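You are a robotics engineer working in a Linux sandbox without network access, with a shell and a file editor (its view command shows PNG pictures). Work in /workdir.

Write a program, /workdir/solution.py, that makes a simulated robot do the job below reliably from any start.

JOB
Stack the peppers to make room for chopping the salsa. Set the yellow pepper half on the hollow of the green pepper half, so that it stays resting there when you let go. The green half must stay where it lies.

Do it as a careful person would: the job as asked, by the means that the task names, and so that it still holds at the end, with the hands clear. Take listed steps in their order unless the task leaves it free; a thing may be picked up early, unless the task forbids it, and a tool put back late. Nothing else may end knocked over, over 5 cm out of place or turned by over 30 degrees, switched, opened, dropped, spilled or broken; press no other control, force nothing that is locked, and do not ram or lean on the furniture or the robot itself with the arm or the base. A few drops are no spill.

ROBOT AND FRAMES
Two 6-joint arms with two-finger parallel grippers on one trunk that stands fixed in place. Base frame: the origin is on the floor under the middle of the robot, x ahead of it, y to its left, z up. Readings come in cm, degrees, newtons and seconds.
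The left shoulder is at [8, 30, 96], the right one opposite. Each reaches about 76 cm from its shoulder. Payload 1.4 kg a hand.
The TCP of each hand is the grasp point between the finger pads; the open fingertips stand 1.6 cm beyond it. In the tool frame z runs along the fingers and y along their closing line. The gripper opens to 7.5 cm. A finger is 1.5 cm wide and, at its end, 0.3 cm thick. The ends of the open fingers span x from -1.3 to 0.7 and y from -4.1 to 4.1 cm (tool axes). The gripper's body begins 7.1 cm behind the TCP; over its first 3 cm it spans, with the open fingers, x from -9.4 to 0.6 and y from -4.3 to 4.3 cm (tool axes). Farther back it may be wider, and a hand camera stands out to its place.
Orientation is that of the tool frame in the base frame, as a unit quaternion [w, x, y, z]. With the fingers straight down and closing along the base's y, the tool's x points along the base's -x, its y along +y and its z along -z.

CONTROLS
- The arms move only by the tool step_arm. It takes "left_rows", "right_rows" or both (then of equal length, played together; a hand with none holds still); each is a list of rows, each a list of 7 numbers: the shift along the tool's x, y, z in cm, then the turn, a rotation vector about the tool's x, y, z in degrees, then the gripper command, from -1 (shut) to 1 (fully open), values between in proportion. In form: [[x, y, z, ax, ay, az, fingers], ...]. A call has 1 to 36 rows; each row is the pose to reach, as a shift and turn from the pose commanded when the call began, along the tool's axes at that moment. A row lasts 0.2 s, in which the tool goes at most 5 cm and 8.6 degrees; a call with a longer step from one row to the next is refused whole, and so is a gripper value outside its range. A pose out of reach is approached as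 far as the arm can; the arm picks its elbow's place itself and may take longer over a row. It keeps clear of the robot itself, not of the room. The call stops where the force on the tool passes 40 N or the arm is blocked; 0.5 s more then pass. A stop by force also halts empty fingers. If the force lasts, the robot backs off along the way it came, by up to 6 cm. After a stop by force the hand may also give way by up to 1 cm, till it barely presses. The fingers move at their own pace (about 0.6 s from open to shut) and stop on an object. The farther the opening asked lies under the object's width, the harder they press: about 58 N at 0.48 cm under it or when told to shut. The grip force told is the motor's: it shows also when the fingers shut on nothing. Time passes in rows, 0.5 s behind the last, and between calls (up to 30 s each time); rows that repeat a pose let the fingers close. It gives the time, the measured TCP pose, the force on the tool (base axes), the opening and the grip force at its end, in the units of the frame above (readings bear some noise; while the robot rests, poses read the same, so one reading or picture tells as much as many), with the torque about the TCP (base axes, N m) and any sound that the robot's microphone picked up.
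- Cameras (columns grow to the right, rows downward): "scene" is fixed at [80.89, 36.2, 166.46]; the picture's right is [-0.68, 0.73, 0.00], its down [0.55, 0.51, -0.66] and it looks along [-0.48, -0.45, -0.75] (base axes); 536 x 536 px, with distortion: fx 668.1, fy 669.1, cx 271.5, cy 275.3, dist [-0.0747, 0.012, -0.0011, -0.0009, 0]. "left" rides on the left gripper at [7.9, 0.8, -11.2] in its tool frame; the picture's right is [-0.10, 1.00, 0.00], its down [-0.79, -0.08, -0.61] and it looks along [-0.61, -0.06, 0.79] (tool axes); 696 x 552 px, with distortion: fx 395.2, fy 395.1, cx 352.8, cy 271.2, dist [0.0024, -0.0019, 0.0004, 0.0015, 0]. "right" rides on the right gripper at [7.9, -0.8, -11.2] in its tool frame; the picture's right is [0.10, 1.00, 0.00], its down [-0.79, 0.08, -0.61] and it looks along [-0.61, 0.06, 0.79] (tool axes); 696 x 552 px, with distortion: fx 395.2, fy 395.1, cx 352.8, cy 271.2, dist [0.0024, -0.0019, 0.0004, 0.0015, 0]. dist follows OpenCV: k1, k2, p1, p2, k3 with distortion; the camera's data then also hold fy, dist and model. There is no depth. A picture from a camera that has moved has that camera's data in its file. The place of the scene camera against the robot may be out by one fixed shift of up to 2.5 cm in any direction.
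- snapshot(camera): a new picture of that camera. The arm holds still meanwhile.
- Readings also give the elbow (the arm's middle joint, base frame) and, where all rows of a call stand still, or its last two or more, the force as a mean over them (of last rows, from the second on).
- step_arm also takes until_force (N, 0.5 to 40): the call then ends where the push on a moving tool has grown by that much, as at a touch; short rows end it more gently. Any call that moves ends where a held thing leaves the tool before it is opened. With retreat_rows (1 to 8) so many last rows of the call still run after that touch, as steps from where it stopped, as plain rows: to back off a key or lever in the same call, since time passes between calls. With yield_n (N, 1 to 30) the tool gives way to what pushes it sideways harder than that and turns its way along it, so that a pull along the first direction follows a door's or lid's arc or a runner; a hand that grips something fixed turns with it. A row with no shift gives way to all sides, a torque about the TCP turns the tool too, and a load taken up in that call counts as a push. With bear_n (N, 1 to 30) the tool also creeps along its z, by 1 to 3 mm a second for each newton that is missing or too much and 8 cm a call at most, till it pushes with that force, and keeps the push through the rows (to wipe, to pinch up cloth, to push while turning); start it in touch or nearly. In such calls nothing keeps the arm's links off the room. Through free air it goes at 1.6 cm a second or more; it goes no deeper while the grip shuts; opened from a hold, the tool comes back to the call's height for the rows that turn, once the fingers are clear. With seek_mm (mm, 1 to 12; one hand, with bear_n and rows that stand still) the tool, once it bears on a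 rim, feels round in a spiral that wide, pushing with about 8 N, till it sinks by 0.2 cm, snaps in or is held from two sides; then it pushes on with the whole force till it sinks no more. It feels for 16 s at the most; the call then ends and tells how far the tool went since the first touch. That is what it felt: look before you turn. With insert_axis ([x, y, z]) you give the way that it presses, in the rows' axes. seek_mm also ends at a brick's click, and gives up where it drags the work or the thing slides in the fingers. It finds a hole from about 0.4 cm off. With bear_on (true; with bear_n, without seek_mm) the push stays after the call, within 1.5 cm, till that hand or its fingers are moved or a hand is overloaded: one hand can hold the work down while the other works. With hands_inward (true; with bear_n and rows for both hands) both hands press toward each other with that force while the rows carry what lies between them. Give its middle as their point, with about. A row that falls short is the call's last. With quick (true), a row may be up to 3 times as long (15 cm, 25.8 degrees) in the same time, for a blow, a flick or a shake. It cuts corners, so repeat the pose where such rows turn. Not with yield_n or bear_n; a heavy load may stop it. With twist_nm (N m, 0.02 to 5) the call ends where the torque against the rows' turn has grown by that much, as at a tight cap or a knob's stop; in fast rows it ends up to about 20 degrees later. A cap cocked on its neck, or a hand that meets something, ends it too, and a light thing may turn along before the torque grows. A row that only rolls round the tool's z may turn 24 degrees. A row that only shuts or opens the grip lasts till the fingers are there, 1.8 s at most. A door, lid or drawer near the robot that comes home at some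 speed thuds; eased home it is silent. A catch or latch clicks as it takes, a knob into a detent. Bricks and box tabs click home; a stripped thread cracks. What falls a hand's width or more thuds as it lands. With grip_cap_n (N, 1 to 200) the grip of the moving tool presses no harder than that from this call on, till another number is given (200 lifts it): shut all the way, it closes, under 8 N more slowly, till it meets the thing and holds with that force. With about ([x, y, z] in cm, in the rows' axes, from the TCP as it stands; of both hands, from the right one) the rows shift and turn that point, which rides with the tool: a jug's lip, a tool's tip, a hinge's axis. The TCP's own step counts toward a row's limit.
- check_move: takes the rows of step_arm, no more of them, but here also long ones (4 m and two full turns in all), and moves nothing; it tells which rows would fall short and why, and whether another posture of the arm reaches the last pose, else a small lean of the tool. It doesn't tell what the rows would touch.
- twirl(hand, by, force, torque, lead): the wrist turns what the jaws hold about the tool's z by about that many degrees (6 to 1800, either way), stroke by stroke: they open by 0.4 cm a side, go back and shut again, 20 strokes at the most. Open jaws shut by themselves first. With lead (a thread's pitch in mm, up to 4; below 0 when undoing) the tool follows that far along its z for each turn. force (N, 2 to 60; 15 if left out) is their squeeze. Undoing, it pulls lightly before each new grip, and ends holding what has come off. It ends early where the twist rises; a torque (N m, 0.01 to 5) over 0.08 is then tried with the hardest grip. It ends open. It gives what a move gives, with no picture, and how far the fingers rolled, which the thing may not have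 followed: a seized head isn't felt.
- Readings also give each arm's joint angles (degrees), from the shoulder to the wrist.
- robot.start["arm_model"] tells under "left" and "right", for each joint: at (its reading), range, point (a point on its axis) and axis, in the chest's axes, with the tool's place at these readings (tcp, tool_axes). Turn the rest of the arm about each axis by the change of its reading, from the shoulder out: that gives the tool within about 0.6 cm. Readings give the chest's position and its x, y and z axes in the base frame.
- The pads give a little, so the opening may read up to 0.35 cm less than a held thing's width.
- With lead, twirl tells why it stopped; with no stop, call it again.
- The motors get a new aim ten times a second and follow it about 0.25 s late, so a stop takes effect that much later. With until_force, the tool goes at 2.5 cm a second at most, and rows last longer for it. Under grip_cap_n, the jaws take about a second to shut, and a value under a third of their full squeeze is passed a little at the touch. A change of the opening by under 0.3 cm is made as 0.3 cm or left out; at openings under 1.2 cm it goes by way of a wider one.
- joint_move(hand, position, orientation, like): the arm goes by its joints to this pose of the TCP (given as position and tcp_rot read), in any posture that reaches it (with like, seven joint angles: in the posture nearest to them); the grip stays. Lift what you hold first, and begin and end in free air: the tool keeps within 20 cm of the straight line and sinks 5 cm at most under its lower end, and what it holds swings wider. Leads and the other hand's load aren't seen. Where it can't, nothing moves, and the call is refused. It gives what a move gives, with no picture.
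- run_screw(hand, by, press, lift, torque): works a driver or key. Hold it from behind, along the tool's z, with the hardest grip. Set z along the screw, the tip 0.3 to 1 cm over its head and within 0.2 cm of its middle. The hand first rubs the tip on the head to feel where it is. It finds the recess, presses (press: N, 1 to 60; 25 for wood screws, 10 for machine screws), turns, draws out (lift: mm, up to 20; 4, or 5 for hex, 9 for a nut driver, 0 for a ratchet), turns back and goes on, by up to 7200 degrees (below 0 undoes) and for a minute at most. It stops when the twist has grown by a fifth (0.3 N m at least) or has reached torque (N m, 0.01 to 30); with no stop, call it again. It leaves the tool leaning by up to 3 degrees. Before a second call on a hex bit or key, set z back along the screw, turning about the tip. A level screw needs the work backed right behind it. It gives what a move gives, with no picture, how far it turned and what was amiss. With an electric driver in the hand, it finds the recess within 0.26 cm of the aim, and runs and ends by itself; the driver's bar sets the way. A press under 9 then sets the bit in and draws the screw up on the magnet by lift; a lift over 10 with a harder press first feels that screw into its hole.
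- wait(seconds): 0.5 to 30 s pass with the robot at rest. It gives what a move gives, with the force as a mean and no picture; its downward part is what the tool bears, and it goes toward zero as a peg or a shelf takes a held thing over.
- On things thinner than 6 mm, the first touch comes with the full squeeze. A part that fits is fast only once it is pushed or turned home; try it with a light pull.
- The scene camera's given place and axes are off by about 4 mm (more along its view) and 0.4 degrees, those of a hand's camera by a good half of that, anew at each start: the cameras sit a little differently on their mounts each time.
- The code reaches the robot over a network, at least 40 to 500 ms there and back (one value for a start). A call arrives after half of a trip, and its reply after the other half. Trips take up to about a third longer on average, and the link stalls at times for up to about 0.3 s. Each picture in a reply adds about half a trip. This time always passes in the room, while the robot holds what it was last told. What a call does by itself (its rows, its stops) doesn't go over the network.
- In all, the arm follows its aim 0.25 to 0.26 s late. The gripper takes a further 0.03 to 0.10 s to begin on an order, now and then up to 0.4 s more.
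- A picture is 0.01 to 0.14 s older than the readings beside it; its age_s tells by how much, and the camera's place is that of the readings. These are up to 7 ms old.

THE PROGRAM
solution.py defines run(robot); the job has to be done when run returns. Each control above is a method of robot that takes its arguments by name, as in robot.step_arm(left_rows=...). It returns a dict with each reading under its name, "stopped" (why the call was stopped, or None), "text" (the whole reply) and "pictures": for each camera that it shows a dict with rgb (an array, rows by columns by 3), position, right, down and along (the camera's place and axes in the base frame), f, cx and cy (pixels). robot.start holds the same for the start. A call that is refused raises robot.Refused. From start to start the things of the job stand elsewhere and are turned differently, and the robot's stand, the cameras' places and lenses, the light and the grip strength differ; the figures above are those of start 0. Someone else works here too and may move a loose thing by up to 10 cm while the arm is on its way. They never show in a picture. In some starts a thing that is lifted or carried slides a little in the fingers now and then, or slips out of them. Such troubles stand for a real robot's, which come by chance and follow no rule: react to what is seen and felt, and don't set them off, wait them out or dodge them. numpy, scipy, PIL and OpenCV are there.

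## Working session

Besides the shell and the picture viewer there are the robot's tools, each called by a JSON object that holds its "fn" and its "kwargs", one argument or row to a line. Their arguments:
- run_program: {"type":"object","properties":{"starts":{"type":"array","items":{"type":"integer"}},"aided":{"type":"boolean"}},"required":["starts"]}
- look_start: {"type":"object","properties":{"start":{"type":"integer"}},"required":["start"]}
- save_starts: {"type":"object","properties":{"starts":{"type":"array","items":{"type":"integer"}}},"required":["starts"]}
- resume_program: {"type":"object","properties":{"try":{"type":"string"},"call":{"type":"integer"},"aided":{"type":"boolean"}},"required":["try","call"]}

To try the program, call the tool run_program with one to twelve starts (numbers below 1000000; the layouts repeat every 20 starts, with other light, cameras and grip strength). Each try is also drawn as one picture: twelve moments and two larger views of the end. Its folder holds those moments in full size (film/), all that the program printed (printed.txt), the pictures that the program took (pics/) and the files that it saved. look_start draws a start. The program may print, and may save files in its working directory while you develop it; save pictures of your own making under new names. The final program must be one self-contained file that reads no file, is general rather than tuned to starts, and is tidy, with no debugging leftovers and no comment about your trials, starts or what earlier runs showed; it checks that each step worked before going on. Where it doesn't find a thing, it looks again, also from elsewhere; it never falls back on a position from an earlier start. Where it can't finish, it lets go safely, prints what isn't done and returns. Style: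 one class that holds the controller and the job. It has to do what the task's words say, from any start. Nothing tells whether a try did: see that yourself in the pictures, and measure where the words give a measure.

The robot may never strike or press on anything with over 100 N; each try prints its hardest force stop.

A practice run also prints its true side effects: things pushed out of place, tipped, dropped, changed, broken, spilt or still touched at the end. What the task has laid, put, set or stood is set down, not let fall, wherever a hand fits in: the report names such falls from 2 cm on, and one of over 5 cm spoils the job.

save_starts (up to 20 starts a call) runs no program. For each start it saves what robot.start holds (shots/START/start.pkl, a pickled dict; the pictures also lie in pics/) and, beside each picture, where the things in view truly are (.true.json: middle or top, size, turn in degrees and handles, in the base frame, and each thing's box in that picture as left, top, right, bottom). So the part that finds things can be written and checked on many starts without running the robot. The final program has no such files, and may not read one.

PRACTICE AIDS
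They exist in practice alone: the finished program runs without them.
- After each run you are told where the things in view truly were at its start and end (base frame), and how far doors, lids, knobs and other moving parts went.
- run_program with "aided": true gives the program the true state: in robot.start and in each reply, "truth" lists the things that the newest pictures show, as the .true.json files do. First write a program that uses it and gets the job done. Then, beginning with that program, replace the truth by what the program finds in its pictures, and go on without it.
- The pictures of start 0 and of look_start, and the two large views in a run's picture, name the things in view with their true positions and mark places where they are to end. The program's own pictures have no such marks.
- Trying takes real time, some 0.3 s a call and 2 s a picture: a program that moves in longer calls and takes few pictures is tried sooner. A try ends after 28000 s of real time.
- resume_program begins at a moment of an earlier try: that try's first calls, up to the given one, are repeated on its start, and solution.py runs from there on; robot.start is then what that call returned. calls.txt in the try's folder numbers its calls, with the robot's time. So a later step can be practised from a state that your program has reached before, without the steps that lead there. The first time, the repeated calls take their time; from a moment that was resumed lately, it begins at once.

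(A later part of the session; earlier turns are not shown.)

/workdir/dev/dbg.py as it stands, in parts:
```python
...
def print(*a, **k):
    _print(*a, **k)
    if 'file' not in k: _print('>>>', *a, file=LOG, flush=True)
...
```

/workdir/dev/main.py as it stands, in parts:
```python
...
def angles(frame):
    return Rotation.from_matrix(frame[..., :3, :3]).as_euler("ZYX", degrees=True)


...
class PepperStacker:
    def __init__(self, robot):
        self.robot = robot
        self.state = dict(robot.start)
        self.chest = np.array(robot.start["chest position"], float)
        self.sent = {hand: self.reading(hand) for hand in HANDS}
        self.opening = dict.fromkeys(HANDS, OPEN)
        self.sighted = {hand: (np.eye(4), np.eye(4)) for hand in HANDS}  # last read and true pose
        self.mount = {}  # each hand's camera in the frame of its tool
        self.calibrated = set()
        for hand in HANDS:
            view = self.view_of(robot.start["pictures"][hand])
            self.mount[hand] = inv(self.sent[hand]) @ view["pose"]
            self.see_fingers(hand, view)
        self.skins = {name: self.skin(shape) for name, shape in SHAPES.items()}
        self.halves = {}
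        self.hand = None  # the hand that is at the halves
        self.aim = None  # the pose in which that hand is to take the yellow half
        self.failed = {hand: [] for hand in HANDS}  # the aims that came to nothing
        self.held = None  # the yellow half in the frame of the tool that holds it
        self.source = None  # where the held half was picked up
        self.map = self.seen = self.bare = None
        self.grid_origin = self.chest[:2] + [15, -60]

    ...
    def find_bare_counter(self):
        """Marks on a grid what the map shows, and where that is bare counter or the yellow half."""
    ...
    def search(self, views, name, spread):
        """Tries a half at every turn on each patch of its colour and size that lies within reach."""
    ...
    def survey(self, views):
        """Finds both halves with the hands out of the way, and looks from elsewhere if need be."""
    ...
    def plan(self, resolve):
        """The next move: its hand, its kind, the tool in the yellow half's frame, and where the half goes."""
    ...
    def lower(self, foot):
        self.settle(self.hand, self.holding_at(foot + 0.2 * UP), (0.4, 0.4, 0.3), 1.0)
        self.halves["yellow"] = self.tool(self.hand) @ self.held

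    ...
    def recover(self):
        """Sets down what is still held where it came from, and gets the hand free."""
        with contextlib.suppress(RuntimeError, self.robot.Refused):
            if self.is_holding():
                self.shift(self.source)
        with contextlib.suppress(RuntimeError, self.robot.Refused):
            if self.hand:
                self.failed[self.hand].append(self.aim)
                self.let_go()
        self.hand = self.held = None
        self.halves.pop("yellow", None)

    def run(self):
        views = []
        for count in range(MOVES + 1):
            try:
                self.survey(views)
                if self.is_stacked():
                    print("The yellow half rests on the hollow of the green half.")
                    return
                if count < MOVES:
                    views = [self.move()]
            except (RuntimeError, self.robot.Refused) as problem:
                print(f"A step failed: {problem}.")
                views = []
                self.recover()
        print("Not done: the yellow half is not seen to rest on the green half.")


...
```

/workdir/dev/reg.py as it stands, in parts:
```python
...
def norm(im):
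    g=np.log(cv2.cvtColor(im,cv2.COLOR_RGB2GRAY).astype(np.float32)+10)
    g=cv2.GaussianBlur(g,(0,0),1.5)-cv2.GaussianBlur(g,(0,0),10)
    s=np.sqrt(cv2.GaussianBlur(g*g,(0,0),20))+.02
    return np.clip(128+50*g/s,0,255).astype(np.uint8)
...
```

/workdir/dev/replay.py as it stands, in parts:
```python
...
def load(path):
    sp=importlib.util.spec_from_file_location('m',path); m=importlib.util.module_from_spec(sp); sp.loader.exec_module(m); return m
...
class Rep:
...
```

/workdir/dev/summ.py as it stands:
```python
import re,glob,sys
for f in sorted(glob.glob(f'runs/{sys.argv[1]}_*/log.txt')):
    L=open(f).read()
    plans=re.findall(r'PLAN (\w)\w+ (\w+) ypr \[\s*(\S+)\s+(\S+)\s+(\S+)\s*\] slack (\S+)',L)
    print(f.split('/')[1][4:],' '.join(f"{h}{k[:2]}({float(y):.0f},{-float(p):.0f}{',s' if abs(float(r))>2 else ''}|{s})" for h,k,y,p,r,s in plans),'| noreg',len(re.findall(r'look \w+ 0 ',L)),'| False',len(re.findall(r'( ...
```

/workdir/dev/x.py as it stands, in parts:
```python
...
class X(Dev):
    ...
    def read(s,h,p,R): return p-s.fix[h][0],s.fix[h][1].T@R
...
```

{"fn": "run_program", "kwargs": {
  "starts": [1706,1726,1746,1700,1707,1712,1714,1716,1717,1718,1719,1734]
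}}

```text
start 1706: the program ran to its end; ended at 97 s after 55 calls; force stops 0; side effects: none; picture: runs/041_start1706/film.png
truly, at the start (base frame, cm): yellow pepper half middle [42.1, 14.8, 91.5], turned -91.0 degrees; green pepper half middle [50.8, -10.8, 91.8], turned -83.0 degrees; kitchen scale middle [54.0, -72.0, 90.9], turned -86.0 degrees; teaspoon middle [46.0, 70.0, 90.7], turned -82.0 degrees
truly, at the end (base frame, cm): yellow pepper half middle [50.8, -10.7, 94.7], turned -58.0 degrees; green pepper half middle [50.8, -10.8, 91.8], turned -83.0 degrees; teaspoon middle [46.0, 70.0, 90.7], turned -82.0 degrees; kitchen scale tare button middle [45.8, -78.1, 91.9], slid to -0.0 (shut 0.0, open 0.2); pastry brush middle [54.0, 72.0, 90.6], turned -75.0 degrees; kitchen scale middle [54.0, -72.0, 90.9], turned -86.0 degrees
truly, parts that move: kitchen scale tare button slides from 0 (shut) to 2 (open) mm: -0 at the start, -0 to -0 on the way, -0 at the end
The yellow half rests on the hollow of the green half.

start 1726: the program ran to its end; ended at 55 s after 29 calls; force stops 0; side effects: none; picture: runs/041_start1726/film.png
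truly, at the start (base frame, cm): yellow pepper half middle [42.1, 14.8, 91.5], turned -91.0 degrees; green pepper half middle [50.8, -10.8, 91.8], turned -83.0 degrees; kitchen scale middle [54.0, -72.0, 90.9], turned -86.0 degrees
truly, at the end (base frame, cm): yellow pepper half middle [51.4, -11.0, 94.6], turned -131.0 degrees; green pepper half middle [51.1, -11.3, 91.8], turned -83.0 degrees; teaspoon middle [46.0, 70.0, 90.7], turned -82.0 degrees; kitchen scale tare button middle [45.8, -78.1, 91.9], slid to -0.0 (shut 0.0, open 0.2); pastry brush middle [54.0, 72.0, 90.6], turned -75.0 degrees; kitchen scale middle [54.0, -72.0, 90.9], turned -86.0 degrees
truly, parts that move: kitchen scale tare button slides from 0 (shut) to 2 (open) mm: -0 at the start, -0 to -0 on the way, -0 at the end
The yellow half rests on the hollow of the green half.

start 1746: the program ran to its end; ended at 113 s after 57 calls; force stops 0; side effects: none; picture: runs/041_start1746/film.png
truly, at the start (base frame, cm): yellow pepper half middle [42.1, 14.8, 91.5], turned -91.0 degrees; green pepper half middle [50.8, -10.8, 91.8], turned -83.0 degrees; kitchen scale middle [54.0, -72.0, 90.9], turned -86.0 degrees; teaspoon middle [46.0, 70.0, 90.7], turned -82.0 degrees
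truly, at the end (base frame, cm): yellow pepper half middle [50.9, -10.7, 94.6], turned -68.0 degrees; green pepper half middle [50.8, -10.8, 91.8], turned -83.0 degrees; teaspoon middle [46.0, 70.0, 90.7], turned -82.0 degrees; kitchen scale tare button middle [45.8, -78.1, 91.9], slid to -0.0 (shut 0.0, open 0.2); pastry brush middle [54.0, 72.0, 90.6], turned -75.0 degrees; kitchen scale middle [54.0, -72.0, 90.9], turned -86.0 degrees
truly, parts that move: kitchen scale tare button slides from 0 (shut) to 2 (open) mm: -0 at the start, -0 to -0 on the way, -0 at the end
The yellow half rests on the hollow of the green half.

start 1700: the program ran to its end; ended at 105 s after 57 calls; force stops 0; side effects: none; picture: runs/041_start1700/film.png
truly, at the start (base frame, cm): yellow pepper half middle [50.3, 12.1, 91.5], turned -176.0 degrees; green pepper half middle [52.2, -13.9, 91.8], turned -53.0 degrees; kitchen scale middle [54.0, -72.0, 90.9], turned -86.0 degrees
truly, at the end (base frame, cm): yellow pepper half middle [52.2, -13.6, 94.6], turned -58.0 degrees; green pepper half middle [52.3, -13.8, 91.8], turned -52.0 degrees; teaspoon middle [46.0, 70.0, 90.7], turned -82.0 degrees; kitchen scale tare button middle [45.8, -78.1, 91.9], slid to -0.0 (shut 0.0, open 0.2); kitchen scale middle [54.0, -72.0, 90.9], turned -86.0 degrees; pastry brush middle [54.0, 72.0, 90.6], turned -75.0 degrees
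truly, parts that move: kitchen scale tare button slides from 0 (shut) to 2 (open) mm: -0 at the start, -0 to -0 on the way, -0 at the end
The yellow half rests on the hollow of the green half.

start 1707: the program ran to its end; ended at 57 s after 31 calls; force stops 0; side effects: none; picture: runs/041_start1707/film.png
truly, at the start (base frame, cm): yellow pepper half middle [50.8, 6.8, 91.5], turned 162.0 degrees; green pepper half middle [48.7, -7.5, 91.8], turned 12.0 degrees; teaspoon middle [46.0, 65.0, 90.7], turned -82.0 degrees; pastry brush middle [54.0, 67.0, 90.6], turned -75.0 degrees; kitchen scale middle [54.0, -77.0, 90.9], turned -86.0 degrees
truly, at the end (base frame, cm): yellow pepper half middle [48.9, -7.7, 94.6], turned -164.0 degrees; green pepper half middle [48.7, -7.8, 91.8], turned 12.0 degrees; teaspoon middle [46.0, 65.0, 90.7], turned -82.0 degrees; pastry brush middle [54.0, 67.0, 90.6], turned -75.0 degrees; kitchen scale tare button middle [45.8, -83.1, 91.9], slid to -0.0 (shut 0.0, open 0.2); kitchen scale middle [54.0, -77.0, 90.9], turned -86.0 degrees
truly, parts that move: kitchen scale tare button slides from 0 (shut) to 2 (open) mm: -0 at the start, -0 to -0 on the way, -0 at the end
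The yellow half rests on the hollow of the green half.

start 1712: the program ran to its end; ended at 92 s after 57 calls; force stops 0; side effects: none; picture: runs/041_start1712/film.png
truly, at the start (base frame, cm): yellow pepper half middle [57.4, 0.7, 91.5], turned 103.0 degrees; green pepper half middle [46.4, -3.3, 91.8], turned 71.0 degrees; teaspoon middle [51.0, 65.0, 90.7], turned -82.0 degrees; left middle cupboard door middle [39.9, 27.2, 50.5], turned to 0.0 degrees (shut 0.0, open 108.0); right middle cupboard door middle [39.9, -17.6, 50.5], turned to 0.0 degrees (shut 0.0, open 108.0); pepper bowl middle [73.7, -20.8, 93.7], turned -90.0 degrees; stock cube middle [72.9, -14.4, 92.3], turned -90.0 degrees
truly, at the end (base frame, cm): yellow pepper half middle [46.2, -3.2, 94.7], turned 104.0 degrees; green pepper half middle [46.4, -3.2, 91.8], turned 71.0 degrees; teaspoon middle [51.0, 65.0, 90.7], turned -82.0 degrees; pastry brush middle [59.0, 67.0, 90.6], turned -75.0 degrees; kitchen scale tare button middle [50.8, -83.1, 91.9], slid to -0.0 (shut 0.0, open 0.2)
truly, parts that move: left middle cupboard door turns from 0 (shut) to 108 (open) degrees: 0 at the start, 0 to 0 on the way, 0 at the end; right middle cupboard door turns from 0 (shut) to 108 (open) degrees: 0 at the start, 0 to 0 on the way, 0 at the end; kitchen scale tare button slides from 0 (shut) to 2 (open) mm: -0 at the start, -0 to -0 on the way, -0 at the end
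The yellow half rests on the hollow of the green half.

start 1714: the program ran to its end; ended at 97 s after 53 calls; force stops 0; side effects: none; picture: runs/041_start1714/film.png
truly, at the start (base frame, cm): yellow pepper half middle [51.2, 9.0, 91.5], turned -146.0 degrees; green pepper half middle [45.3, -18.6, 91.8], turned -85.0 degrees; kitchen scale tare button middle [45.8, -83.1, 91.9], slid to -0.0 (shut 0.0, open 0.2); pastry brush middle [54.0, 67.0, 90.6], turned -75.0 degrees; kitchen scale middle [54.0, -77.0, 90.9], turned -86.0 degrees
truly, at the end (base frame, cm): yellow pepper half middle [45.6, -18.4, 94.7], turned -68.0 degrees; green pepper half middle [45.3, -18.5, 91.8], turned -85.0 degrees; pastry brush middle [54.0, 67.0, 90.6], turned -75.0 degrees; kitchen scale tare button middle [45.8, -83.1, 91.9], slid to -0.0 (shut 0.0, open 0.2); kitchen scale middle [54.0, -77.0, 90.9], turned -86.0 degrees
truly, parts that move: kitchen scale tare button slides from 0 (shut) to 2 (open) mm: -0 at the start, -0 to -0 on the way, -0 at the end
The yellow half rests on the hollow of the green half.

start 1716: the program ran to its end; ended at 112 s after 58 calls; force stops 0; side effects: none; picture: runs/041_start1716/film.png
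truly, at the start (base frame, cm): yellow pepper half middle [51.1, 10.7, 91.5], turned 75.0 degrees; green pepper half middle [50.8, -19.3, 91.8], turned 94.0 degrees; right middle cupboard door middle [44.9, -22.6, 50.5], turned to 0.0 degrees (shut 0.0, open 108.0); left middle cupboard door middle [44.9, 22.2, 50.5], turned to 0.0 degrees (shut 0.0, open 108.0)
truly, at the end (base frame, cm): yellow pepper half middle [50.8, -19.2, 94.6], turned 104.0 degrees; green pepper half middle [50.8, -19.2, 91.8], turned 94.0 degrees
truly, parts that move: right middle cupboard door turns from 0 (shut) to 108 (open) degrees: 0 at the start, 0 to 0 on the way, 0 at the end; left middle cupboard door turns from 0 (shut) to 108 (open) degrees: 0 at the start, 0 to 0 on the way, 0 at the end
The yellow half rests on the hollow of the green half.

start 1717: the program ran to its end; ended at 66 s after 32 calls; force stops 0; side effects: none; picture: runs/041_start1717/film.png
truly, at the start (base frame, cm): yellow pepper half middle [57.8, 15.0, 91.5], turned 69.0 degrees; green pepper half middle [49.7, -11.1, 91.8], turned 130.0 degrees; left middle cupboard door middle [44.9, 32.2, 50.5], turned to 0.0 degrees (shut 0.0, open 108.0); right middle cupboard door middle [44.9, -12.6, 50.5], turned to 0.0 degrees (shut 0.0, open 108.0)
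truly, at the end (base frame, cm): yellow pepper half middle [49.5, -11.4, 94.6], turned 58.0 degrees; green pepper half middle [49.7, -11.1, 91.8], turned 130.0 degrees; kitchen scale tare button middle [55.8, -78.1, 91.9], slid to -0.0 (shut 0.0, open 0.2)
truly, parts that move: left middle cupboard door turns from 0 (shut) to 108 (open) degrees: 0 at the start, 0 to 0 on the way, 0 at the end; right middle cupboard door turns from 0 (shut) to 108 (open) degrees: 0 at the start, 0 to 0 on the way, 0 at the end; kitchen scale tare button slides from 0 (shut) to 2 (open) mm: -0 at the start, -0 to -0 on the way, -0 at the end
The yellow half rests on the hollow of the green half.

start 1718: the program ran to its end; ended at 101 s after 52 calls; force stops 0; side effects: none; picture: runs/041_start1718/film.png
truly, at the start (base frame, cm): yellow pepper half middle [63.2, 7.2, 91.5], turned -56.0 degrees; green pepper half middle [50.2, -21.4, 91.8], turned -145.0 degrees; teaspoon middle [61.0, 55.0, 90.7], turned -82.0 degrees; pastry brush middle [69.0, 57.0, 90.6], turned -75.0 degrees; left middle cupboard door middle [49.9, 17.2, 50.5], turned to 0.0 degrees (shut 0.0, open 108.0); right middle cupboard door middle [49.9, -27.6, 50.5], turned to 0.0 degrees (shut 0.0, open 108.0)
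truly, at the end (base frame, cm): yellow pepper half middle [50.0, -21.5, 94.7], turned -59.0 degrees; green pepper half middle [50.2, -21.5, 91.8], turned -145.0 degrees; teaspoon middle [61.0, 55.0, 90.7], turned -82.0 degrees
truly, parts that move: left middle cupboard door turns from 0 (shut) to 108 (open) degrees: 0 at the start, 0 to 0 on the way, 0 at the end; right middle cupboard door turns from 0 (shut) to 108 (open) degrees: 0 at the start, 0 to 0 on the way, 0 at the end
The yellow half rests on the hollow of the green half.

start 1719: the program ran to its end; ended at 56 s after 34 calls; force stops 0; side effects: none; picture: runs/041_start1719/film.png
truly, at the start (base frame, cm): yellow pepper half middle [48.1, 1.3, 91.5], turned 58.0 degrees; green pepper half middle [43.8, -14.6, 91.8], turned 164.0 degrees; pastry brush middle [54.0, 67.0, 90.6], turned -75.0 degrees; kitchen scale tare button middle [45.8, -83.1, 91.9], slid to -0.0 (shut 0.0, open 0.2); kitchen scale middle [54.0, -77.0, 90.9], turned -86.0 degrees
truly, at the end (base frame, cm): yellow pepper half middle [43.8, -14.8, 94.7], turned 37.0 degrees; green pepper half middle [43.7, -14.7, 91.8], turned 163.0 degrees; kitchen scale tare button middle [45.8, -83.1, 91.9], slid to -0.0 (shut 0.0, open 0.2); kitchen scale middle [54.0, -77.0, 90.9], turned -86.0 degrees
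truly, parts that move: kitchen scale tare button slides from 0 (shut) to 2 (open) mm: -0 at the start, -0 to -0 on the way, -0 at the end
The yellow half rests on the hollow of the green half.

start 1734: the program ran to its end; ended at 116 s after 62 calls; force stops 0; side effects: none; picture: runs/041_start1734/film.png
truly, at the start (base frame, cm): yellow pepper half middle [51.2, 9.0, 91.5], turned -146.0 degrees; green pepper half middle [45.3, -18.6, 91.8], turned -85.0 degrees; pastry brush middle [54.0, 67.0, 90.6], turned -75.0 degrees; kitchen scale middle [54.0, -77.0, 90.9], turned -86.0 degrees
truly, at the end (base frame, cm): yellow pepper half middle [45.5, -18.7, 94.6], turned -86.0 degrees; green pepper half middle [45.3, -18.6, 91.8], turned -85.0 degrees; kitchen scale tare button middle [45.8, -83.1, 91.9], slid to -0.0 (shut 0.0, open 0.2); kitchen scale middle [54.0, -77.0, 90.9], turned -86.0 degrees
truly, parts that move: kitchen scale tare button slides from 0 (shut) to 2 (open) mm: -0 at the start, -0 to -0 on the way, -0 at the end
The yellow half rests on the hollow of the green half.
```

```bash
cd /workdir; python3 dev/summ.py 041; tail -22 runs/041_start1726/log.txt | cut -c1-170; echo; tail -20 runs/039_start659/log.txt | cut -c1-170 | head -14; echo;  tail -20 runs/041_start1707/log.txt | cut -c1-170 | head -14
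```

```text
start1700 lsh(-86,35|2.6) lsh(-86,35|2.9) rst(33,25|2.6) rst(31,25|2.6) | noreg 0 | False 0
start1706 lst(5,45|4.1) lsh(-3,30|5.8) rst(40,25|2.5) rst(42,25|2.2) | noreg 0 | False 0
start1707 lst(-99,40,s|2.8) lst(-109,40,s|2.4) | noreg 0 | False 0
start1712 rdr(-24,0,s|1.7) rdr(-24,-0,s|1.8) rst(17,30|1.5) rst(14,30|1.3) | noreg 0 | False 0
start1714 lsh(-57,30|2.5) lsh(-57,25|2.4) rst(24,25|2.9) rst(22,25|2.9) | noreg 0 | False 0
start1716 lsh(-25,25|3.5) lsh(-10,25|3.3) rst(13,30|2.3) rst(13,35|2.1) | noreg 0 | False 0
start1717 lst(-19,45|4.5) lst(-21,45|4.8) | noreg 0 | False 0
start1718 rdr(131,-0,s|1.8) rdr(134,0,s|1.5) rst(27,35|1.6) rst(30,40|2.5) | noreg 0 | False 0
start1719 lst(-28,40|6.0) lst(-28,40|5.5) | noreg 0 | False 0
start1726 lst(2,45|3.8) lst(-3,45|3.7) | noreg 0 | False 0
start1734 lsh(-55,25|3.0) lsh(-55,25|2.7) rst(5,25|2.8) rst(5,30|2.3) | noreg 0 | False 0
start1746 lsh(1,20|5.7) lst(-3,45|3.5) lsh(-1,25|6.2) rst(19,30|2.4) rst(22,30|2.8) | noreg 0 | False 0
[13|27.4] track yellow True ['l'] mid [40.88 13.61 91.4 ] yaw -94 tilt 1 iou [0.9]
[14|30.1]   mv l 7 tool [40.25 13.84 95.78] lag [-0.33 -0.08 -0.96] gap 6.27 8.3 F [0.1, 0.4, -2.4] 
[15|31.1]   mv l 2 tool [40.42 13.85 97.3 ] lag [-0.31 -0.06 -0.68] gap 6.27 8.7 F [3.9, -2.1, 0.9] 
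[16|31.1]   look left 999 fix [-1.28 -0.75 -0.92] [-3.59  3.14  1.71] mount [  7.65   0.53 -10.74]
[16|31.1] track yellow True ['l'] mid [40.87 13.68 96.3 ] yaw -96 tilt 3 iou [0.94]
[17|35.8]   mv l 17 tool [46.65 -3.55 96.8 ] lag [-0.19  0.47 -0.1 ] gap 6.27 8.2 F [-3.8, 3.7, -2.5] 
[18|36.8]   mv l 2 tool [46.74 -3.64 97.78] lag [-0.1   0.38 -0.03] gap 6.27 8.4 F [-4.3, 4.6, -2.8] 
[19|36.8]   look left 999 fix [-1.26 -0.07 -0.87] [-2.1   4.79  2.27] mount [  7.65   0.53 -10.74]
[19|36.8] track yellow True ['l'] mid [47.02 -3.32 96.88] yaw -135 tilt 4 iou [0.97]
[20|40.0]   mv l 10 tool [ 49.39 -11.48  97.96] lag [-0.07  0.11  0.2 ] gap 6.27 8.0 F [-7.6, 6.2, -3.6] 
[21|40.0]   look left 999 fix [-1.09  0.06 -0.95] [-1.63  4.81  2.19] mount [  7.65   0.53 -10.74]
[21|40.0] track yellow True ['l'] mid [ 49.83 -11.69  96.92] yaw -137 tilt 4 iou [0.95]
[21|40.0] track green True ['l'] mid [ 49.44 -11.81  91.8 ] yaw -82 tilt 0 iou [0.96]
[22|41.9]   mv l 3 tool [ 49.82 -11.67  95.53] lag [ 0.25 -0.   -0.03] gap 6.29 8.4 F [10.0, -10.1, 4.0] 
[23|43.5]   mv l 4 tool [ 49.67 -11.61  95.11] lag [ 0.1   0.06 -0.45] gap 7.5 0.0 F [4.9, -3.9, 1.3] 
[24|44.9]   mv l 4 tool [ 49.43 -11.42  99.2 ] lag [0.13 0.03 0.79] gap 7.5 0.0 F [-3.9, 4.6, 0.1] 
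[25|46.5]   mv l 5 tool [ 47.12  -9.65 102.53] lag [ 0.3  -0.17 -0.59] gap 7.5 0.1 F [6.7, -5.5, 3.5] 
[26|46.5]   look left 999 fix [-1.14  0.   -1.02] [-1.53  4.84  2.21] mount [  7.65   0.53 -10.74]
[28|54.7]   mv l 32 tool [ 18.92  53.97 100.95] lag [ 0.05 -0.04 -0.03] gap 7.5 0.0 F [-0.5, -2.2, -1.0] 
[29|54.7] track green True ['l', 's'] mid [ 49.81 -12.26  91.8 ] yaw -80 tilt 0 iou [0.99 0.97]
[29|54.7] track yellow True ['l', 's'] mid [ 50.19 -12.06  94.53] yaw -133 tilt 2 iou [0.97 0.96]
>>> The yellow half rests on the hollow of the green half.

[15|30.7]   mv l 3 tool [49.33  2.15 96.82] lag [-0.19  0.29 -1.21] gap 6.28 10.1 F [5.3, -3.8, -0.1] 
[16|30.7]   look left 999 fix [ 1.48  1.   -0.35] [ 2.79 -0.48 -2.61] mount [  7.84   0.99 -11.05]
[16|30.7] track yellow True ['l'] mid [49.43  1.84 95.96] yaw 61 tilt 1 iou [0.98]
[17|33.5]   mv l 8 tool [46.92 -5.98 96.68] lag [-0.12  0.46 -0.07] gap 6.28 9.3 F [-4.9, 4.7, -1.1] 
[18|34.4]   mv l 2 tool [46.93 -6.04 97.28] lag [-0.11  0.4  -0.34] gap 6.28 9.3 F [-7.6, 7.0, -3.9] 
[19|34.4]   look left 999 fix [ 1.58  1.16 -0.3 ] [ 2.52 -1.22 -2.27] mount [  7.84   0.99 -11.05]
[19|34.4] track yellow True ['l'] mid [47.13 -6.17 96.6 ] yaw 41 tilt 1 iou [0.98]
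[20|37.5]   mv l 9 tool [ 44.93 -13.86  97.52] lag [-0.08  0.29 -0.01] gap 6.28 9.2 F [-4.6, 8.1, -3.9] 
[21|37.5]   look left 999 fix [ 1.53  1.12 -0.41] [ 2.51 -1.3  -2.62] mount [  7.84   0.99 -11.05]
[21|37.5] track yellow True ['l'] mid [ 45.02 -14.17  96.66] yaw 41 tilt 1 iou [0.98]
[21|37.5] track green True ['l'] mid [ 45.28 -13.92  91.8 ] yaw 165 tilt 0 iou [0.97]
[22|39.2]   mv l 3 tool [ 45.06 -14.14  95.59] lag [0.07 0.1  0.03] gap 6.28 9.8 F [3.5, -4.6, 2.8] 
[23|40.7]   mv l 4 tool [ 45.09 -14.17  95.3 ] lag [ 0.1   0.07 -0.26] gap 7.48 0.0 F [3.2, -3.4, 1.9] 
[24|42.1]   mv l 4 tool [ 44.89 -13.96  98.37] lag [ 0.12  0.04 -0.07] gap 7.48 0.0 F [0.1, 0.6, -0.6] 

[18|37.2]   mv l 1 tool [50.87  1.49 97.71] lag [-0.14  0.24 -1.27] gap 6.29 9.2 F [-5.9, 3.2, -4.8] 
[19|37.2]   look left 999 fix [ 1.06  0.85 -0.84] [ 1.27  1.7  -0.93] mount [  7.6    0.79 -11.16]
[19|37.2] track yellow True ['l'] mid [50.71  1.17 96.48] yaw -171 tilt 2 iou [0.97]
[20|40.2]   mv l 9 tool [49.9  -6.47 97.58] lag [-0.05  0.28  0.02] gap 6.29 9.9 F [-5.7, 5.5, -3.7] 
[21|40.2]   look left 999 fix [ 1.21  1.02 -1.03] [ 1.74  1.48 -0.86] mount [  7.6    0.79 -11.16]
[21|40.2] track yellow True ['l'] mid [50.02 -6.67 96.62] yaw -171 tilt 2 iou [0.97]
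[21|40.2] track green True ['l'] mid [49.86 -7.6  91.8 ] yaw 14 tilt 0 iou [0.97]
[22|41.7]   mv l 2 tool [49.93 -6.87 97.03] lag [-0.05  0.25  0.47] gap 6.29 9.4 F [-0.9, 2.0, 1.4] 
[23|41.7]   look left 999 fix [ 1.23  1.04 -1.01] [ 1.83  1.47 -0.88] mount [  7.6    0.79 -11.16]
[23|41.7] track yellow True ['l'] mid [49.9  -7.22 96.27] yaw -173 tilt 2 iou [0.97]
[23|41.7] track green True ['l'] mid [49.86 -7.61 91.8 ] yaw 15 tilt 0 iou [0.97]
[24|43.4]   mv l 2 tool [50.19 -7.13 95.49] lag [ 0.18 -0.03  0.39] gap 6.29 9.2 F [5.0, -2.9, 2.8] 
[25|45.8]   mv l 4 tool [50.35 -7.11 95.56] lag [ 0.34 -0.01  0.46] gap 7.47 0.2 F [-0.4, 0.0, 1.5] 
[26|47.2]   mv l 4 tool [49.93 -6.75 98.32] lag [0.08 0.07 0.34] gap 7.47 0.0 F [-2.0, 1.5, -1.3] 
```

```bash
cd /workdir; cat > dev/rel.py <<'E'
import re,glob,numpy as np
num=lambda t:np.array([float(x) for x in t.split()])
rows=[]
for f in sorted(glob.glob('runs/02[6-8]*/log.txt')+glob.glob('runs/0[3-9]*/log.txt')):
    L=open(f).read().splitlines()
    if not L or 'rests' not in L[-1]: continue
    gi=[i for i,l in enumerate(L) if re.search(r"track green True \['[lr]'\] ",l)]
    if not gi: continue
    i=gi[-1]; g0=num(re.search(r'mid \[([^\]]*)',L[i]).group(1)); y0=num(re.search(r'mid \[([^\]]*)',L[i-1]).group(1))
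    mv=lambda l:(num(re.search(r'tool \[([^\]]*)',l).group(1)),float(re.search(r'gap (\S+)',l).group(1)))
    before=[mv(l) for l in L[:i] if ' mv ' in l]
    if not before: continue
    t0=before[-1][0]; after=[mv(l) for l in L[i:] if ' mv ' in l]
    k=[j for j,a in enumerate(after) if a[1]>7.3][0]; t1=after[k-1][0] if k else t0; t2=after[k][0]
    g1=num(re.search(r'mid \[([^\]]*)',L[-3]).group(1)); y1=num(re.search(r'mid \[([^\]]*)',L[-2]).group(1))
    lean=-num(re.findall(r'ypr \[([^\]]*)',' '.join(L))[-1])[1]
    rows.append((y0[2]-1.5+t1[2]-t0[2]-90,t2[2]-t1[2],lean,np.linalg.norm((g1-g0)[:2]),np.linalg.norm((y1-g1)[:2]),np.linalg.norm((t1-t0)[:2])))
R=np.array(rows); R=R[R[:,0].argsort()]; print(len(R))
np.set_printoptions(precision=2,suppress=True)
print('foot z, sink on opening, lean, green shift, yellow off, lateral  (mean | max of shift, off)')
for part in np.array_split(R,7): print(part.mean(0),part[:,3:5].max(0),part[[0,-1],0])
print(R[R[:,3]>0.3])
E
python3 dev/rel.py
```

```text
83
foot z, sink on opening, lean, green shift, yellow off, lateral  (mean | max of shift, off)
[ 3.04 -0.05 40.38  0.25  0.43  0.31] [0.74 0.87] [2.9  3.14]
[ 3.21 -0.06 33.65  0.12  0.3   0.37] [0.37 0.54] [3.17 3.24]
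[ 3.3  -0.03 34.95  0.12  0.33  0.28] [0.24 0.5 ] [3.25 3.33]
[ 3.37  0.   36.16  0.11  0.29  0.35] [0.19 0.5 ] [3.33 3.41]
[ 3.46  0.   32.89  0.12  0.34  0.25] [0.24 0.68] [3.42 3.5 ]
[ 3.55 -0.04 31.25  0.08  0.31  0.24] [0.16 0.84] [3.52 3.59]
[ 3.65 -0.04 36.31  0.12  0.31  0.25] [0.22 0.88] [3.59 3.72]
[[ 2.9  -0.19 45.    0.44  0.48  0.51]
 [ 2.99 -0.42 45.    0.58  0.43  0.47]
 [ 3.08 -0.02 30.    0.74  0.69  0.25]
 [ 3.23  0.07 39.53  0.33  0.11  0.37]
 [ 3.23 -0.29 40.    0.37  0.24  0.31]]
```

```bash
cd /workdir; sed -i 's/self.holding_at(foot + 0.2 \* UP), (0.4, 0.4, 0.3), 1.0)/self.holding_at(foot + 0.35 * UP), (0.4, 0.4, 0.3), 1.0)/' dev/main.py; grep -n "0.35 \* UP" dev/main.py; cat dev/inject.py; cat dev/mki.sh
```

```text
804:        self.settle(self.hand, self.holding_at(foot + 0.35 * UP), (0.4, 0.4, 0.3), 1.0)

import zlib
class Inj(Dbg):
    done = False
    def setup(s):
        s.rng = np.random.default_rng(zlib.crc32(s.robot.start['pictures']['scene']['rgb'].tobytes()))
        s.kind = s.rng.choice(list(KINDS)); _print('INJECT', s.kind)
    def survey(s, views):
        super().survey(views)
        if not s.done and s.kind in 'AB':
            s.done = True; n = 'yellow' if s.kind == 'A' else 'green'; other = 'green' if s.kind == 'A' else 'yellow'
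            s.find_bare_counter()
            for _ in range(500):
                d = apply(pose(yaw=s.rng.uniform(0, 360)), np.array([s.rng.uniform(3, 10), 0, 0])); p = place(s.halves[n]) + d
                if apart(p, place(s.halves[other])) > 10 and s.room(p[None], False)[0] > 2 and p[0] < 60: break
            s.halves[n] = pose(p, angles(s.halves[n])[0] + s.rng.uniform(-30, 30)); _print('  belief of', n, 'off by', d)
    def look(s, c):
        v = super().look(c)
        if c != 'scene' or s.done or s.kind not in 'EF': return v
        s.done = True; n, other = ('yellow', 'green') if s.kind == 'E' else ('green', 'yellow')
        s.map = v; s.locate([v], n); s.locate([v], other); s.find_bare_counter(); F = s.halves[n]
        r = s.rng.choice([0.7, 1.2, 2, 4, 7, 10, 10])
        for _ in range(900):
            d = apply(pose(yaw=s.rng.uniform(0, 360)), np.array([r, 0, 0])); p = place(F) + d
            if apart(p, place(s.halves[other])) > 10 and (r < 5 or s.room(p[None], False)[0] > 3) and p[0] < 66: break
        turn = s.rng.uniform(-25, 25); G = pose(p, angles(F)[0] + turn); _print('  picture of', n, 'off by', d, round(turn))
        sq = np.array([[4, 4, 2.5], [-4, 4, 2.5], [-4, -4, 2.5], [4, -4, 2.5]])
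        H = cv2.getPerspectiveTransform(np.float32(s.project(v, apply(F, sq))), np.float32(s.project(v, apply(G, sq))))
        m = s.silhouette(v, n, F); rgb = v['rgb'].copy(); size = m.shape[::-1]
        old = ndimage.binary_dilation(m, iterations=5); ys, xs = np.nonzero(old)
        ring = ndimage.binary_dilation(old, iterations=14) & ~ndimage.binary_dilation(old, iterations=4)
        fill = rgb[ring][s.rng.integers(ring.sum(), size=m.shape)]; rgb[old] = np.uint8(np.clip(1.5 * cv2.GaussianBlur(np.float32(fill), (0, 0), .6) - .5 * rgb[ring].mean(0), 0, 255))[old]
        m2 = cv2.warpPerspective(np.float32(m), H, size)[..., None]
        rgb = np.uint8(rgb * (1 - m2) + m2 * cv2.warpPerspective(v['rgb'], H, size))
        s.halves = {}
        return s.segment(dict(rgb=rgb, pose=v['pose'], lens=v['lens'], dist=v['dist'], hidden=v['hidden'], shade=np.log(rgb.mean(2, dtype=np.float32) + 10), cam='scene'))
    def drop(s):
        s.done = True; h = s.hand; _print('  drop at foot', s.foot(), 'hollow', s.hollow())
        s.robot.step_arm(**{h + '_rows': [[0] * 6 + [1]] * 5}); s.state.update(s.robot.step_arm(**{h + '_rows': [[0] * 6 + [-1]] * 6}))
        raise RuntimeError('injected slip')
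    def go(s, hand, tool, pace=3.5):
        if not s.done and s.held is not None and (s.kind == 'C' and pace == 1.8 or s.kind == 'D' and pace == 1.5):
            f = s.rng.uniform(0.1, 0.9); t = s.tool(hand); t[:3, 3] += f * (place(tool) - place(t))
            try: super().go(hand, t, pace)
            except RuntimeError: pass
            s.drop()
        super().go(hand, tool, pace)
def run(robot):
    spy = Spy(robot)
    try: j = Inj(spy); j.setup(); j.run()
    except Exception as e: print('CRASH', repr(e), __import__('traceback').format_exc()[-700:])
    finally: pickle.dump((robot.start, spy.log), open('log.pkl', 'wb'))
#!/bin/sh
cd /workdir; (cat dev/main.py; echo "VERBOSE=1; KINDS='$1'"; cat dev/dbg.py dev/inject.py) > solution.py
```

```bash
cd /workdir; sh dev/mki.sh CDDEF
```

```text
(no output)
```

{"fn": "run_program", "kwargs": {
  "starts": [1800,1802,1803,1806,1807,1808,1811,1812,1813,1814,1817,1819],
  "aided": true
}}

```text
start 1800: the program ran to its end; ended at 96 s after 48 calls; force stops 0; side effects: none; picture: runs/042_start1800/film.png
truly, at the start (base frame, cm): yellow pepper half middle [50.3, 12.1, 91.5], turned -176.0 degrees; green pepper half middle [52.2, -13.9, 91.8], turned -53.0 degrees; kitchen scale middle [54.0, -72.0, 90.9], turned -86.0 degrees
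truly, at the end (base frame, cm): yellow pepper half middle [52.3, -13.7, 94.6], turned 149.0 degrees; green pepper half middle [52.3, -13.9, 91.8], turned -52.0 degrees; kitchen scale tare button middle [45.8, -78.1, 91.9], slid to -0.0 (shut 0.0, open 0.2); kitchen scale middle [54.0, -72.0, 90.9], turned -86.0 degrees
truly, parts that move: right middle cupboard door turns from 0 (shut) to 108 (open) degrees: 0 at the start, 0 to 0 on the way, 0 at the end; kitchen scale tare button slides from 0 (shut) to 2 (open) mm: -0 at the start, -0 to -0 on the way, -0 at the end
INJECT F
  picture of green off by [ 0.89 -0.8   0.  ] 5
The yellow half rests on the hollow of the green half.

start 1802: the program ran to its end; ended at 121 s after 64 calls; force stops 0; side effects: none; picture: runs/042_start1802/film.png
truly, at the start (base frame, cm): yellow pepper half middle [59.3, 23.6, 91.5], turned -118.0 degrees; green pepper half middle [57.1, 0.5, 91.8], turned 46.0 degrees; left middle cupboard door middle [39.9, 32.2, 50.5], turned to 0.0 degrees (shut 0.0, open 108.0); right middle cupboard door middle [39.9, -12.6, 50.5], turned to 0.0 degrees (shut 0.0, open 108.0)
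truly, at the end (base frame, cm): yellow pepper half middle [57.1, 0.4, 94.6], turned -130.0 degrees; green pepper half middle [57.1, 0.5, 91.8], turned 46.0 degrees; kitchen scale tare button middle [50.8, -78.1, 91.9], slid to -0.0 (shut 0.0, open 0.2); kitchen scale middle [59.0, -72.0, 90.9], turned -86.0 degrees
truly, parts that move: left middle cupboard door turns from 0 (shut) to 108 (open) degrees: 0 at the start, 0 to 0 on the way, 0 at the end; right middle cupboard door turns from 0 (shut) to 108 (open) degrees: 0 at the start, 0 to 0 on the way, 0 at the end; kitchen scale tare button slides from 0 (shut) to 2 (open) mm: -0 at the start, -0 to -0 on the way, -0 at the end
INJECT F
  picture of green off by [-8.73 -4.87  0.  ] -21
A step failed: the green half is out of this hand's reach.
The yellow half rests on the hollow of the green half.

start 1803: the program ran to its end; ended at 185 s after 90 calls; force stops 0; side effects: none; picture: runs/042_start1803/film.png
truly, at the start (base frame, cm): yellow pepper half middle [67.0, 7.4, 91.5], turned -58.0 degrees; green pepper half middle [54.4, -10.9, 91.8], turned -76.0 degrees; right middle cupboard door middle [49.9, -27.6, 50.5], turned to 0.0 degrees (shut 0.0, open 108.0); left middle cupboard door middle [49.9, 17.2, 50.5], turned to 0.0 degrees (shut 0.0, open 108.0)
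truly, at the end (base frame, cm): yellow pepper half middle [54.6, -11.1, 94.6], turned -73.0 degrees; green pepper half middle [54.6, -10.9, 91.8], turned -75.0 degrees
truly, parts that move: right middle cupboard door turns from 0 (shut) to 108 (open) degrees: 0 at the start, 0 to 0 on the way, 0 at the end; left middle cupboard door turns from 0 (shut) to 108 (open) degrees: 0 at the start, 0 to 0 on the way, 0 at the end
INJECT D
  drop at foot [54.6  -8.44 94.31] hollow [ 55.22 -10.81  93.1 ]
A step failed: injected slip.
The yellow half rests on the hollow of the green half.

start 1806: the program ran to its end; ended at 127 s after 62 calls; force stops 0; side effects: none; picture: runs/042_start1806/film.png
truly, at the start (base frame, cm): yellow pepper half middle [42.1, 14.8, 91.5], turned -91.0 degrees; green pepper half middle [50.8, -10.8, 91.8], turned -83.0 degrees; kitchen scale middle [54.0, -72.0, 90.9], turned -86.0 degrees
truly, at the end (base frame, cm): yellow pepper half middle [50.8, -10.7, 94.6], turned -90.0 degrees; green pepper half middle [50.8, -10.8, 91.8], turned -83.0 degrees; kitchen scale tare button middle [45.8, -78.1, 91.9], slid to -0.0 (shut 0.0, open 0.2); kitchen scale middle [54.0, -72.0, 90.9], turned -86.0 degrees
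truly, parts that move: kitchen scale tare button slides from 0 (shut) to 2 (open) mm: -0 at the start, -0 to -0 on the way, -0 at the end
INJECT C
  drop at foot [42.08  8.45 94.16] hollow [ 49.18 -12.08  93.1 ]
A step failed: injected slip.
The yellow half rests on the hollow of the green half.

start 1807: the program ran to its end; ended at 145 s after 69 calls; force stops 0; side effects: none; picture: runs/042_start1807/film.png
truly, at the start (base frame, cm): yellow pepper half middle [50.8, 6.8, 91.5], turned 162.0 degrees; green pepper half middle [48.7, -7.5, 91.8], turned 12.0 degrees; pastry brush middle [54.0, 67.0, 90.6], turned -75.0 degrees; kitchen scale middle [54.0, -77.0, 90.9], turned -86.0 degrees
truly, at the end (base frame, cm): yellow pepper half middle [48.6, -7.6, 94.7], turned -161.0 degrees; green pepper half middle [48.8, -7.9, 91.8], turned 11.0 degrees; kitchen scale tare button middle [45.8, -83.1, 91.9], slid to -0.0 (shut 0.0, open 0.2); kitchen scale middle [54.0, -77.0, 90.9], turned -86.0 degrees
truly, parts that move: kitchen scale tare button slides from 0 (shut) to 2 (open) mm: -0 at the start, -0 to -0 on the way, -0 at the end
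INJECT D
  drop at foot [50.36  1.73 95.4 ] hollow [49.86 -5.49 93.1 ]
A step failed: injected slip.
The yellow half rests on the hollow of the green half.

start 1808: the program ran to its end; ended at 115 s after 59 calls; force stops 0; side effects: none; picture: runs/042_start1808/film.png
truly, at the start (base frame, cm): yellow pepper half middle [42.6, 5.7, 91.5], turned -174.0 degrees; green pepper half middle [44.0, -7.8, 91.8], turned 171.0 degrees; kitchen scale middle [54.0, -72.0, 90.9], turned -86.0 degrees
truly, at the end (base frame, cm): yellow pepper half middle [44.3, -8.5, 94.6], turned -94.0 degrees; green pepper half middle [44.4, -8.2, 91.8], turned -167.0 degrees; teaspoon middle [46.0, 70.0, 90.7], turned -82.0 degrees; kitchen scale tare button middle [45.8, -78.1, 91.9], slid to -0.0 (shut 0.0, open 0.2); pastry brush middle [54.0, 72.0, 90.6], turned -75.0 degrees; kitchen scale middle [54.0, -72.0, 90.9], turned -86.0 degrees
truly, parts that move: right middle cupboard door turns from 0 (shut) to 108 (open) degrees: 0 at the start, 0 to 0 on the way, 0 at the end; kitchen scale tare button slides from 0 (shut) to 2 (open) mm: -0 at the start, -0 to -0 on the way, -0 at the end
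INJECT D
  drop at foot [44.34 -6.29 95.25] hollow [44.65 -8.73 93.1 ]
A step failed: injected slip.
The yellow half rests on the hollow of the green half.

start 1811: the program ran to its end; ended at 126 s after 67 calls; force stops 0; side effects: none; picture: runs/042_start1811/film.png
truly, at the start (base frame, cm): yellow pepper half middle [38.6, 9.4, 91.5], turned 156.0 degrees; green pepper half middle [40.7, -2.1, 91.8], turned 58.0 degrees; kitchen scale middle [54.0, -72.0, 90.9], turned -86.0 degrees; teaspoon middle [46.0, 70.0, 90.7], turned -82.0 degrees
truly, at the end (base frame, cm): yellow pepper half middle [41.2, -2.9, 94.6], turned 127.0 degrees; green pepper half middle [41.3, -3.2, 91.8], turned 39.0 degrees; teaspoon middle [46.0, 70.0, 90.7], turned -82.0 degrees; kitchen scale tare button middle [45.8, -78.1, 91.9], slid to -0.0 (shut 0.0, open 0.2); kitchen scale middle [54.0, -72.0, 90.9], turned -86.0 degrees
truly, parts that move: kitchen scale tare button slides from 0 (shut) to 2 (open) mm: -0 at the start, -0 to -0 on the way, -0 at the end
INJECT D
  drop at foot [40.92  3.04 94.53] hollow [42.08 -1.54 93.1 ]
A step failed: injected slip.
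The yellow half rests on the hollow of the green half.

start 1812: the program ran to its end; ended at 98 s after 53 calls; force stops 0; side effects: none; picture: runs/042_start1812/film.png
truly, at the start (base frame, cm): yellow pepper half middle [57.4, 0.7, 91.5], turned 103.0 degrees; green pepper half middle [46.4, -3.3, 91.8], turned 71.0 degrees; teaspoon middle [51.0, 65.0, 90.7], turned -82.0 degrees; left middle cupboard door middle [39.9, 27.2, 50.5], turned to 0.0 degrees (shut 0.0, open 108.0); right middle cupboard door middle [39.9, -17.6, 50.5], turned to 0.0 degrees (shut 0.0, open 108.0); pepper bowl middle [73.7, -20.8, 93.7], turned -90.0 degrees; stock cube middle [72.9, -14.4, 92.3], turned -90.0 degrees
truly, at the end (base frame, cm): yellow pepper half middle [44.8, -3.7, 94.7], turned 90.0 degrees; green pepper half middle [44.8, -3.8, 91.8], turned 54.0 degrees; teaspoon middle [51.0, 65.0, 90.7], turned -82.0 degrees; pastry brush middle [59.0, 67.0, 90.6], turned -75.0 degrees; kitchen scale tare button middle [50.8, -83.1, 91.9], slid to -0.0 (shut 0.0, open 0.2)
truly, parts that move: left middle cupboard door turns from 0 (shut) to 108 (open) degrees: 0 at the start, 0 to 0 on the way, 0 at the end; right middle cupboard door turns from 0 (shut) to 108 (open) degrees: 0 at the start, 0 to 0 on the way, 0 at the end; kitchen scale tare button slides from 0 (shut) to 2 (open) mm: -0 at the start, -0 to -0 on the way, -0 at the end
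INJECT F
  picture of green off by [-6.75  1.86  0.  ] 17
The yellow half rests on the hollow of the green half.

start 1813: the program ran to its end; ended at 111 s after 64 calls; force stops 0; side effects: none; picture: runs/042_start1813/film.png
truly, at the start (base frame, cm): yellow pepper half middle [52.8, 4.8, 91.5], turned -145.0 degrees; green pepper half middle [47.3, -10.7, 91.8], turned 147.0 degrees; left middle cupboard door middle [39.9, 27.2, 50.5], turned to 0.0 degrees (shut 0.0, open 108.0); right middle cupboard door middle [39.9, -17.6, 50.5], turned to 0.0 degrees (shut 0.0, open 108.0)
truly, at the end (base frame, cm): yellow pepper half middle [47.4, -11.0, 94.6], turned -137.0 degrees; green pepper half middle [47.3, -10.7, 91.8], turned 147.0 degrees; kitchen scale tare button middle [50.8, -83.1, 91.9], slid to -0.0 (shut 0.0, open 0.2)
truly, parts that move: left middle cupboard door turns from 0 (shut) to 108 (open) degrees: 0 at the start, 0 to 0 on the way, 0 at the end; right middle cupboard door turns from 0 (shut) to 108 (open) degrees: 0 at the start, 0 to 0 on the way, 0 at the end; kitchen scale tare button slides from 0 (shut) to 2 (open) mm: -0 at the start, -0 to -0 on the way, -0 at the end
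INJECT F
  picture of green off by [-9.42  3.35  0.  ] 19
A step failed: the green half is out of this hand's reach.
The yellow half rests on the hollow of the green half.

start 1814: the program ran to its end; ended at 122 s after 55 calls; force stops 0; side effects: none; picture: runs/042_start1814/film.png
truly, at the start (base frame, cm): yellow pepper half middle [51.2, 9.0, 91.5], turned -146.0 degrees; green pepper half middle [45.3, -18.6, 91.8], turned -85.0 degrees; teaspoon middle [46.0, 65.0, 90.7], turned -82.0 degrees; pastry brush middle [54.0, 67.0, 90.6], turned -75.0 degrees; kitchen scale middle [54.0, -77.0, 90.9], turned -86.0 degrees
truly, at the end (base frame, cm): yellow pepper half middle [45.4, -18.6, 94.6], turned -78.0 degrees; green pepper half middle [45.3, -18.6, 91.8], turned -85.0 degrees; teaspoon middle [46.0, 65.0, 90.7], turned -82.0 degrees; pastry brush middle [54.0, 67.0, 90.6], turned -75.0 degrees; kitchen scale tare button middle [45.8, -83.1, 91.9], slid to -0.0 (shut 0.0, open 0.2); kitchen scale middle [54.0, -77.0, 90.9], turned -86.0 degrees
truly, parts that move: kitchen scale tare button slides from 0 (shut) to 2 (open) mm: -0 at the start, -0 to -0 on the way, -0 at the end
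INJECT C
  drop at foot [47.32  7.84 93.65] hollow [ 44.67 -19.02  93.1 ]
A step failed: injected slip.
The yellow half rests on the hollow of the green half.

start 1817: the program ran to its end; ended at 152 s after 80 calls; force stops 0; side effects: none; picture: runs/042_start1817/film.png
truly, at the start (base frame, cm): yellow pepper half middle [57.8, 15.0, 91.5], turned 69.0 degrees; green pepper half middle [49.7, -11.1, 91.8], turned 130.0 degrees; left middle cupboard door middle [44.9, 32.2, 50.5], turned to 0.0 degrees (shut 0.0, open 108.0); right middle cupboard door middle [44.9, -12.6, 50.5], turned to 0.0 degrees (shut 0.0, open 108.0)
truly, at the end (base frame, cm): yellow pepper half middle [49.3, -12.0, 94.6], turned 48.0 degrees; green pepper half middle [49.4, -11.8, 91.8], turned 123.0 degrees; teaspoon middle [56.0, 70.0, 90.7], turned -82.0 degrees; kitchen scale tare button middle [55.8, -78.1, 91.9], slid to -0.0 (shut 0.0, open 0.2)
truly, parts that move: left middle cupboard door turns from 0 (shut) to 108 (open) degrees: 0 at the start, 0 to 0 on the way, 0 at the end; right middle cupboard door turns from 0 (shut) to 108 (open) degrees: 0 at the start, 0 to 0 on the way, 0 at the end; kitchen scale tare button slides from 0 (shut) to 2 (open) mm: -0 at the start, -0 to -0 on the way, -0 at the end
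INJECT D
  drop at foot [49.02 -6.26 95.09] hollow [ 47.82 -10.86  93.1 ]
A step failed: injected slip.
The yellow half rests on the hollow of the green half.

start 1819: the program ran to its end; ended at 183 s after 92 calls; force stops 0; side effects: none; picture: runs/042_start1819/film.png
truly, at the start (base frame, cm): yellow pepper half middle [48.1, 1.3, 91.5], turned 58.0 degrees; green pepper half middle [43.8, -14.6, 91.8], turned 164.0 degrees; teaspoon middle [46.0, 65.0, 90.7], turned -82.0 degrees; pastry brush middle [54.0, 67.0, 90.6], turned -75.0 degrees
truly, at the end (base frame, cm): yellow pepper half middle [43.3, -15.7, 94.7], turned 40.0 degrees; green pepper half middle [43.3, -15.7, 91.8], turned 169.0 degrees; teaspoon middle [46.0, 65.0, 90.7], turned -82.0 degrees; pastry brush middle [54.0, 67.0, 90.6], turned -75.0 degrees; kitchen scale tare button middle [45.8, -83.1, 91.9], slid to -0.0 (shut 0.0, open 0.2); kitchen scale middle [54.0, -77.0, 90.9], turned -86.0 degrees
truly, parts that move: kitchen scale tare button slides from 0 (shut) to 2 (open) mm: -0 at the start, -0 to -0 on the way, -0 at the end
INJECT D
  drop at foot [ 45.69 -10.78  95.45] hollow [ 44.43 -16.36  93.1 ]
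A step failed: injected slip.
The yellow half rests on the hollow of the green half.
```

```bash
cd /workdir; python3 - <<'E'
p='dev/main.py'; s=open(p).read()
def rep(a,b,n=1):
    global s
    assert s.count(a)==n,(a,s.count(a)); s=s.replace(a,b)
rep('''        self.robot = robot
''','''        self.robot = robot
        self.troubles = (RuntimeError, ValueError, cv2.error, robot.Refused)
''')
rep("contextlib.suppress(RuntimeError, self.robot.Refused)","contextlib.suppress(*self.troubles)",2)
rep("except (RuntimeError, self.robot.Refused) as problem","except self.troubles as problem")
open(p,'w').write(s)
E
cat > dev/t_empty.py <<'E'
import sys; sys.path.insert(0,'dev')
from replay import *
m=load('dev/main.py')
for d in ('runs/041_start1719','runs/041_start1718'):
    J=m.PepperStacker(Rep(d)); J.survey([]); J.find_bare_counter(); print(J.plan(0)[:2])
    J.bare[:]=False
    try: print('no room:',J.plan(0)[:2])
    except J.troubles as e: print('no room ->',repr(e))
    J.find_bare_counter()
    for i in range(5):
        h,k,g,r=J.plan(0); J.failed[h].append(J.halves['yellow']@g); print('  after',i,'failures',h,k,m.angles(J.halves['yellow']@g@m.FINGERS_DOWN))
E
python3 dev/t_empty.py; awk 'length>120{print FILENAME": "FNR}' dev/main.py; python3 -m pyflakes dev/main.py 2>&1 | head; grep -n -i "sift\|landmark\|debug\|trial\|start [0-9]\|open(\|truth" dev/main.py
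```

```text
['left', 'stack']
no room: ['left', 'stack']
  after 0 failures left stack [-27.73 -40.     0.  ]
  after 1 failures left stack [-27.73 -40.     0.  ]
  after 2 failures right stack [-34.39 -39.53  10.4 ]
  after 3 failures left stack [-27.73 -40.     0.  ]
  after 4 failures right stack [-34.39 -39.53  10.4 ]
['right', 'draw']
no room -> RuntimeError('the pepper halves are out of reach')
  after 0 failures right draw [131.29   0.   -40.  ]
  after 1 failures right draw [-63.36  -0.    40.  ]
  after 2 failures left draw [-90.2   0.   40. ]
  after 3 failures left draw [ 78.55  -0.   -40.  ]
  after 4 failures right draw [131.29   0.   -40.  ]
python3.13: No module named pyflakes
387:        mapped, trial = self.speckles(self.map, grid), dict(view)
389:            pairs = grid[:, 0] + GRID * self.pair_up(self.speckles(trial, grid), mapped, reach)
396:            guess = inv(trial["pose"])
397:            _, turn, shift = cv2.solvePnP(true, self.project(trial, seen), view["lens"], view["dist"],
401:            trial["pose"] = inv(found)
405:        view["pose"] = trial["pose"]
```

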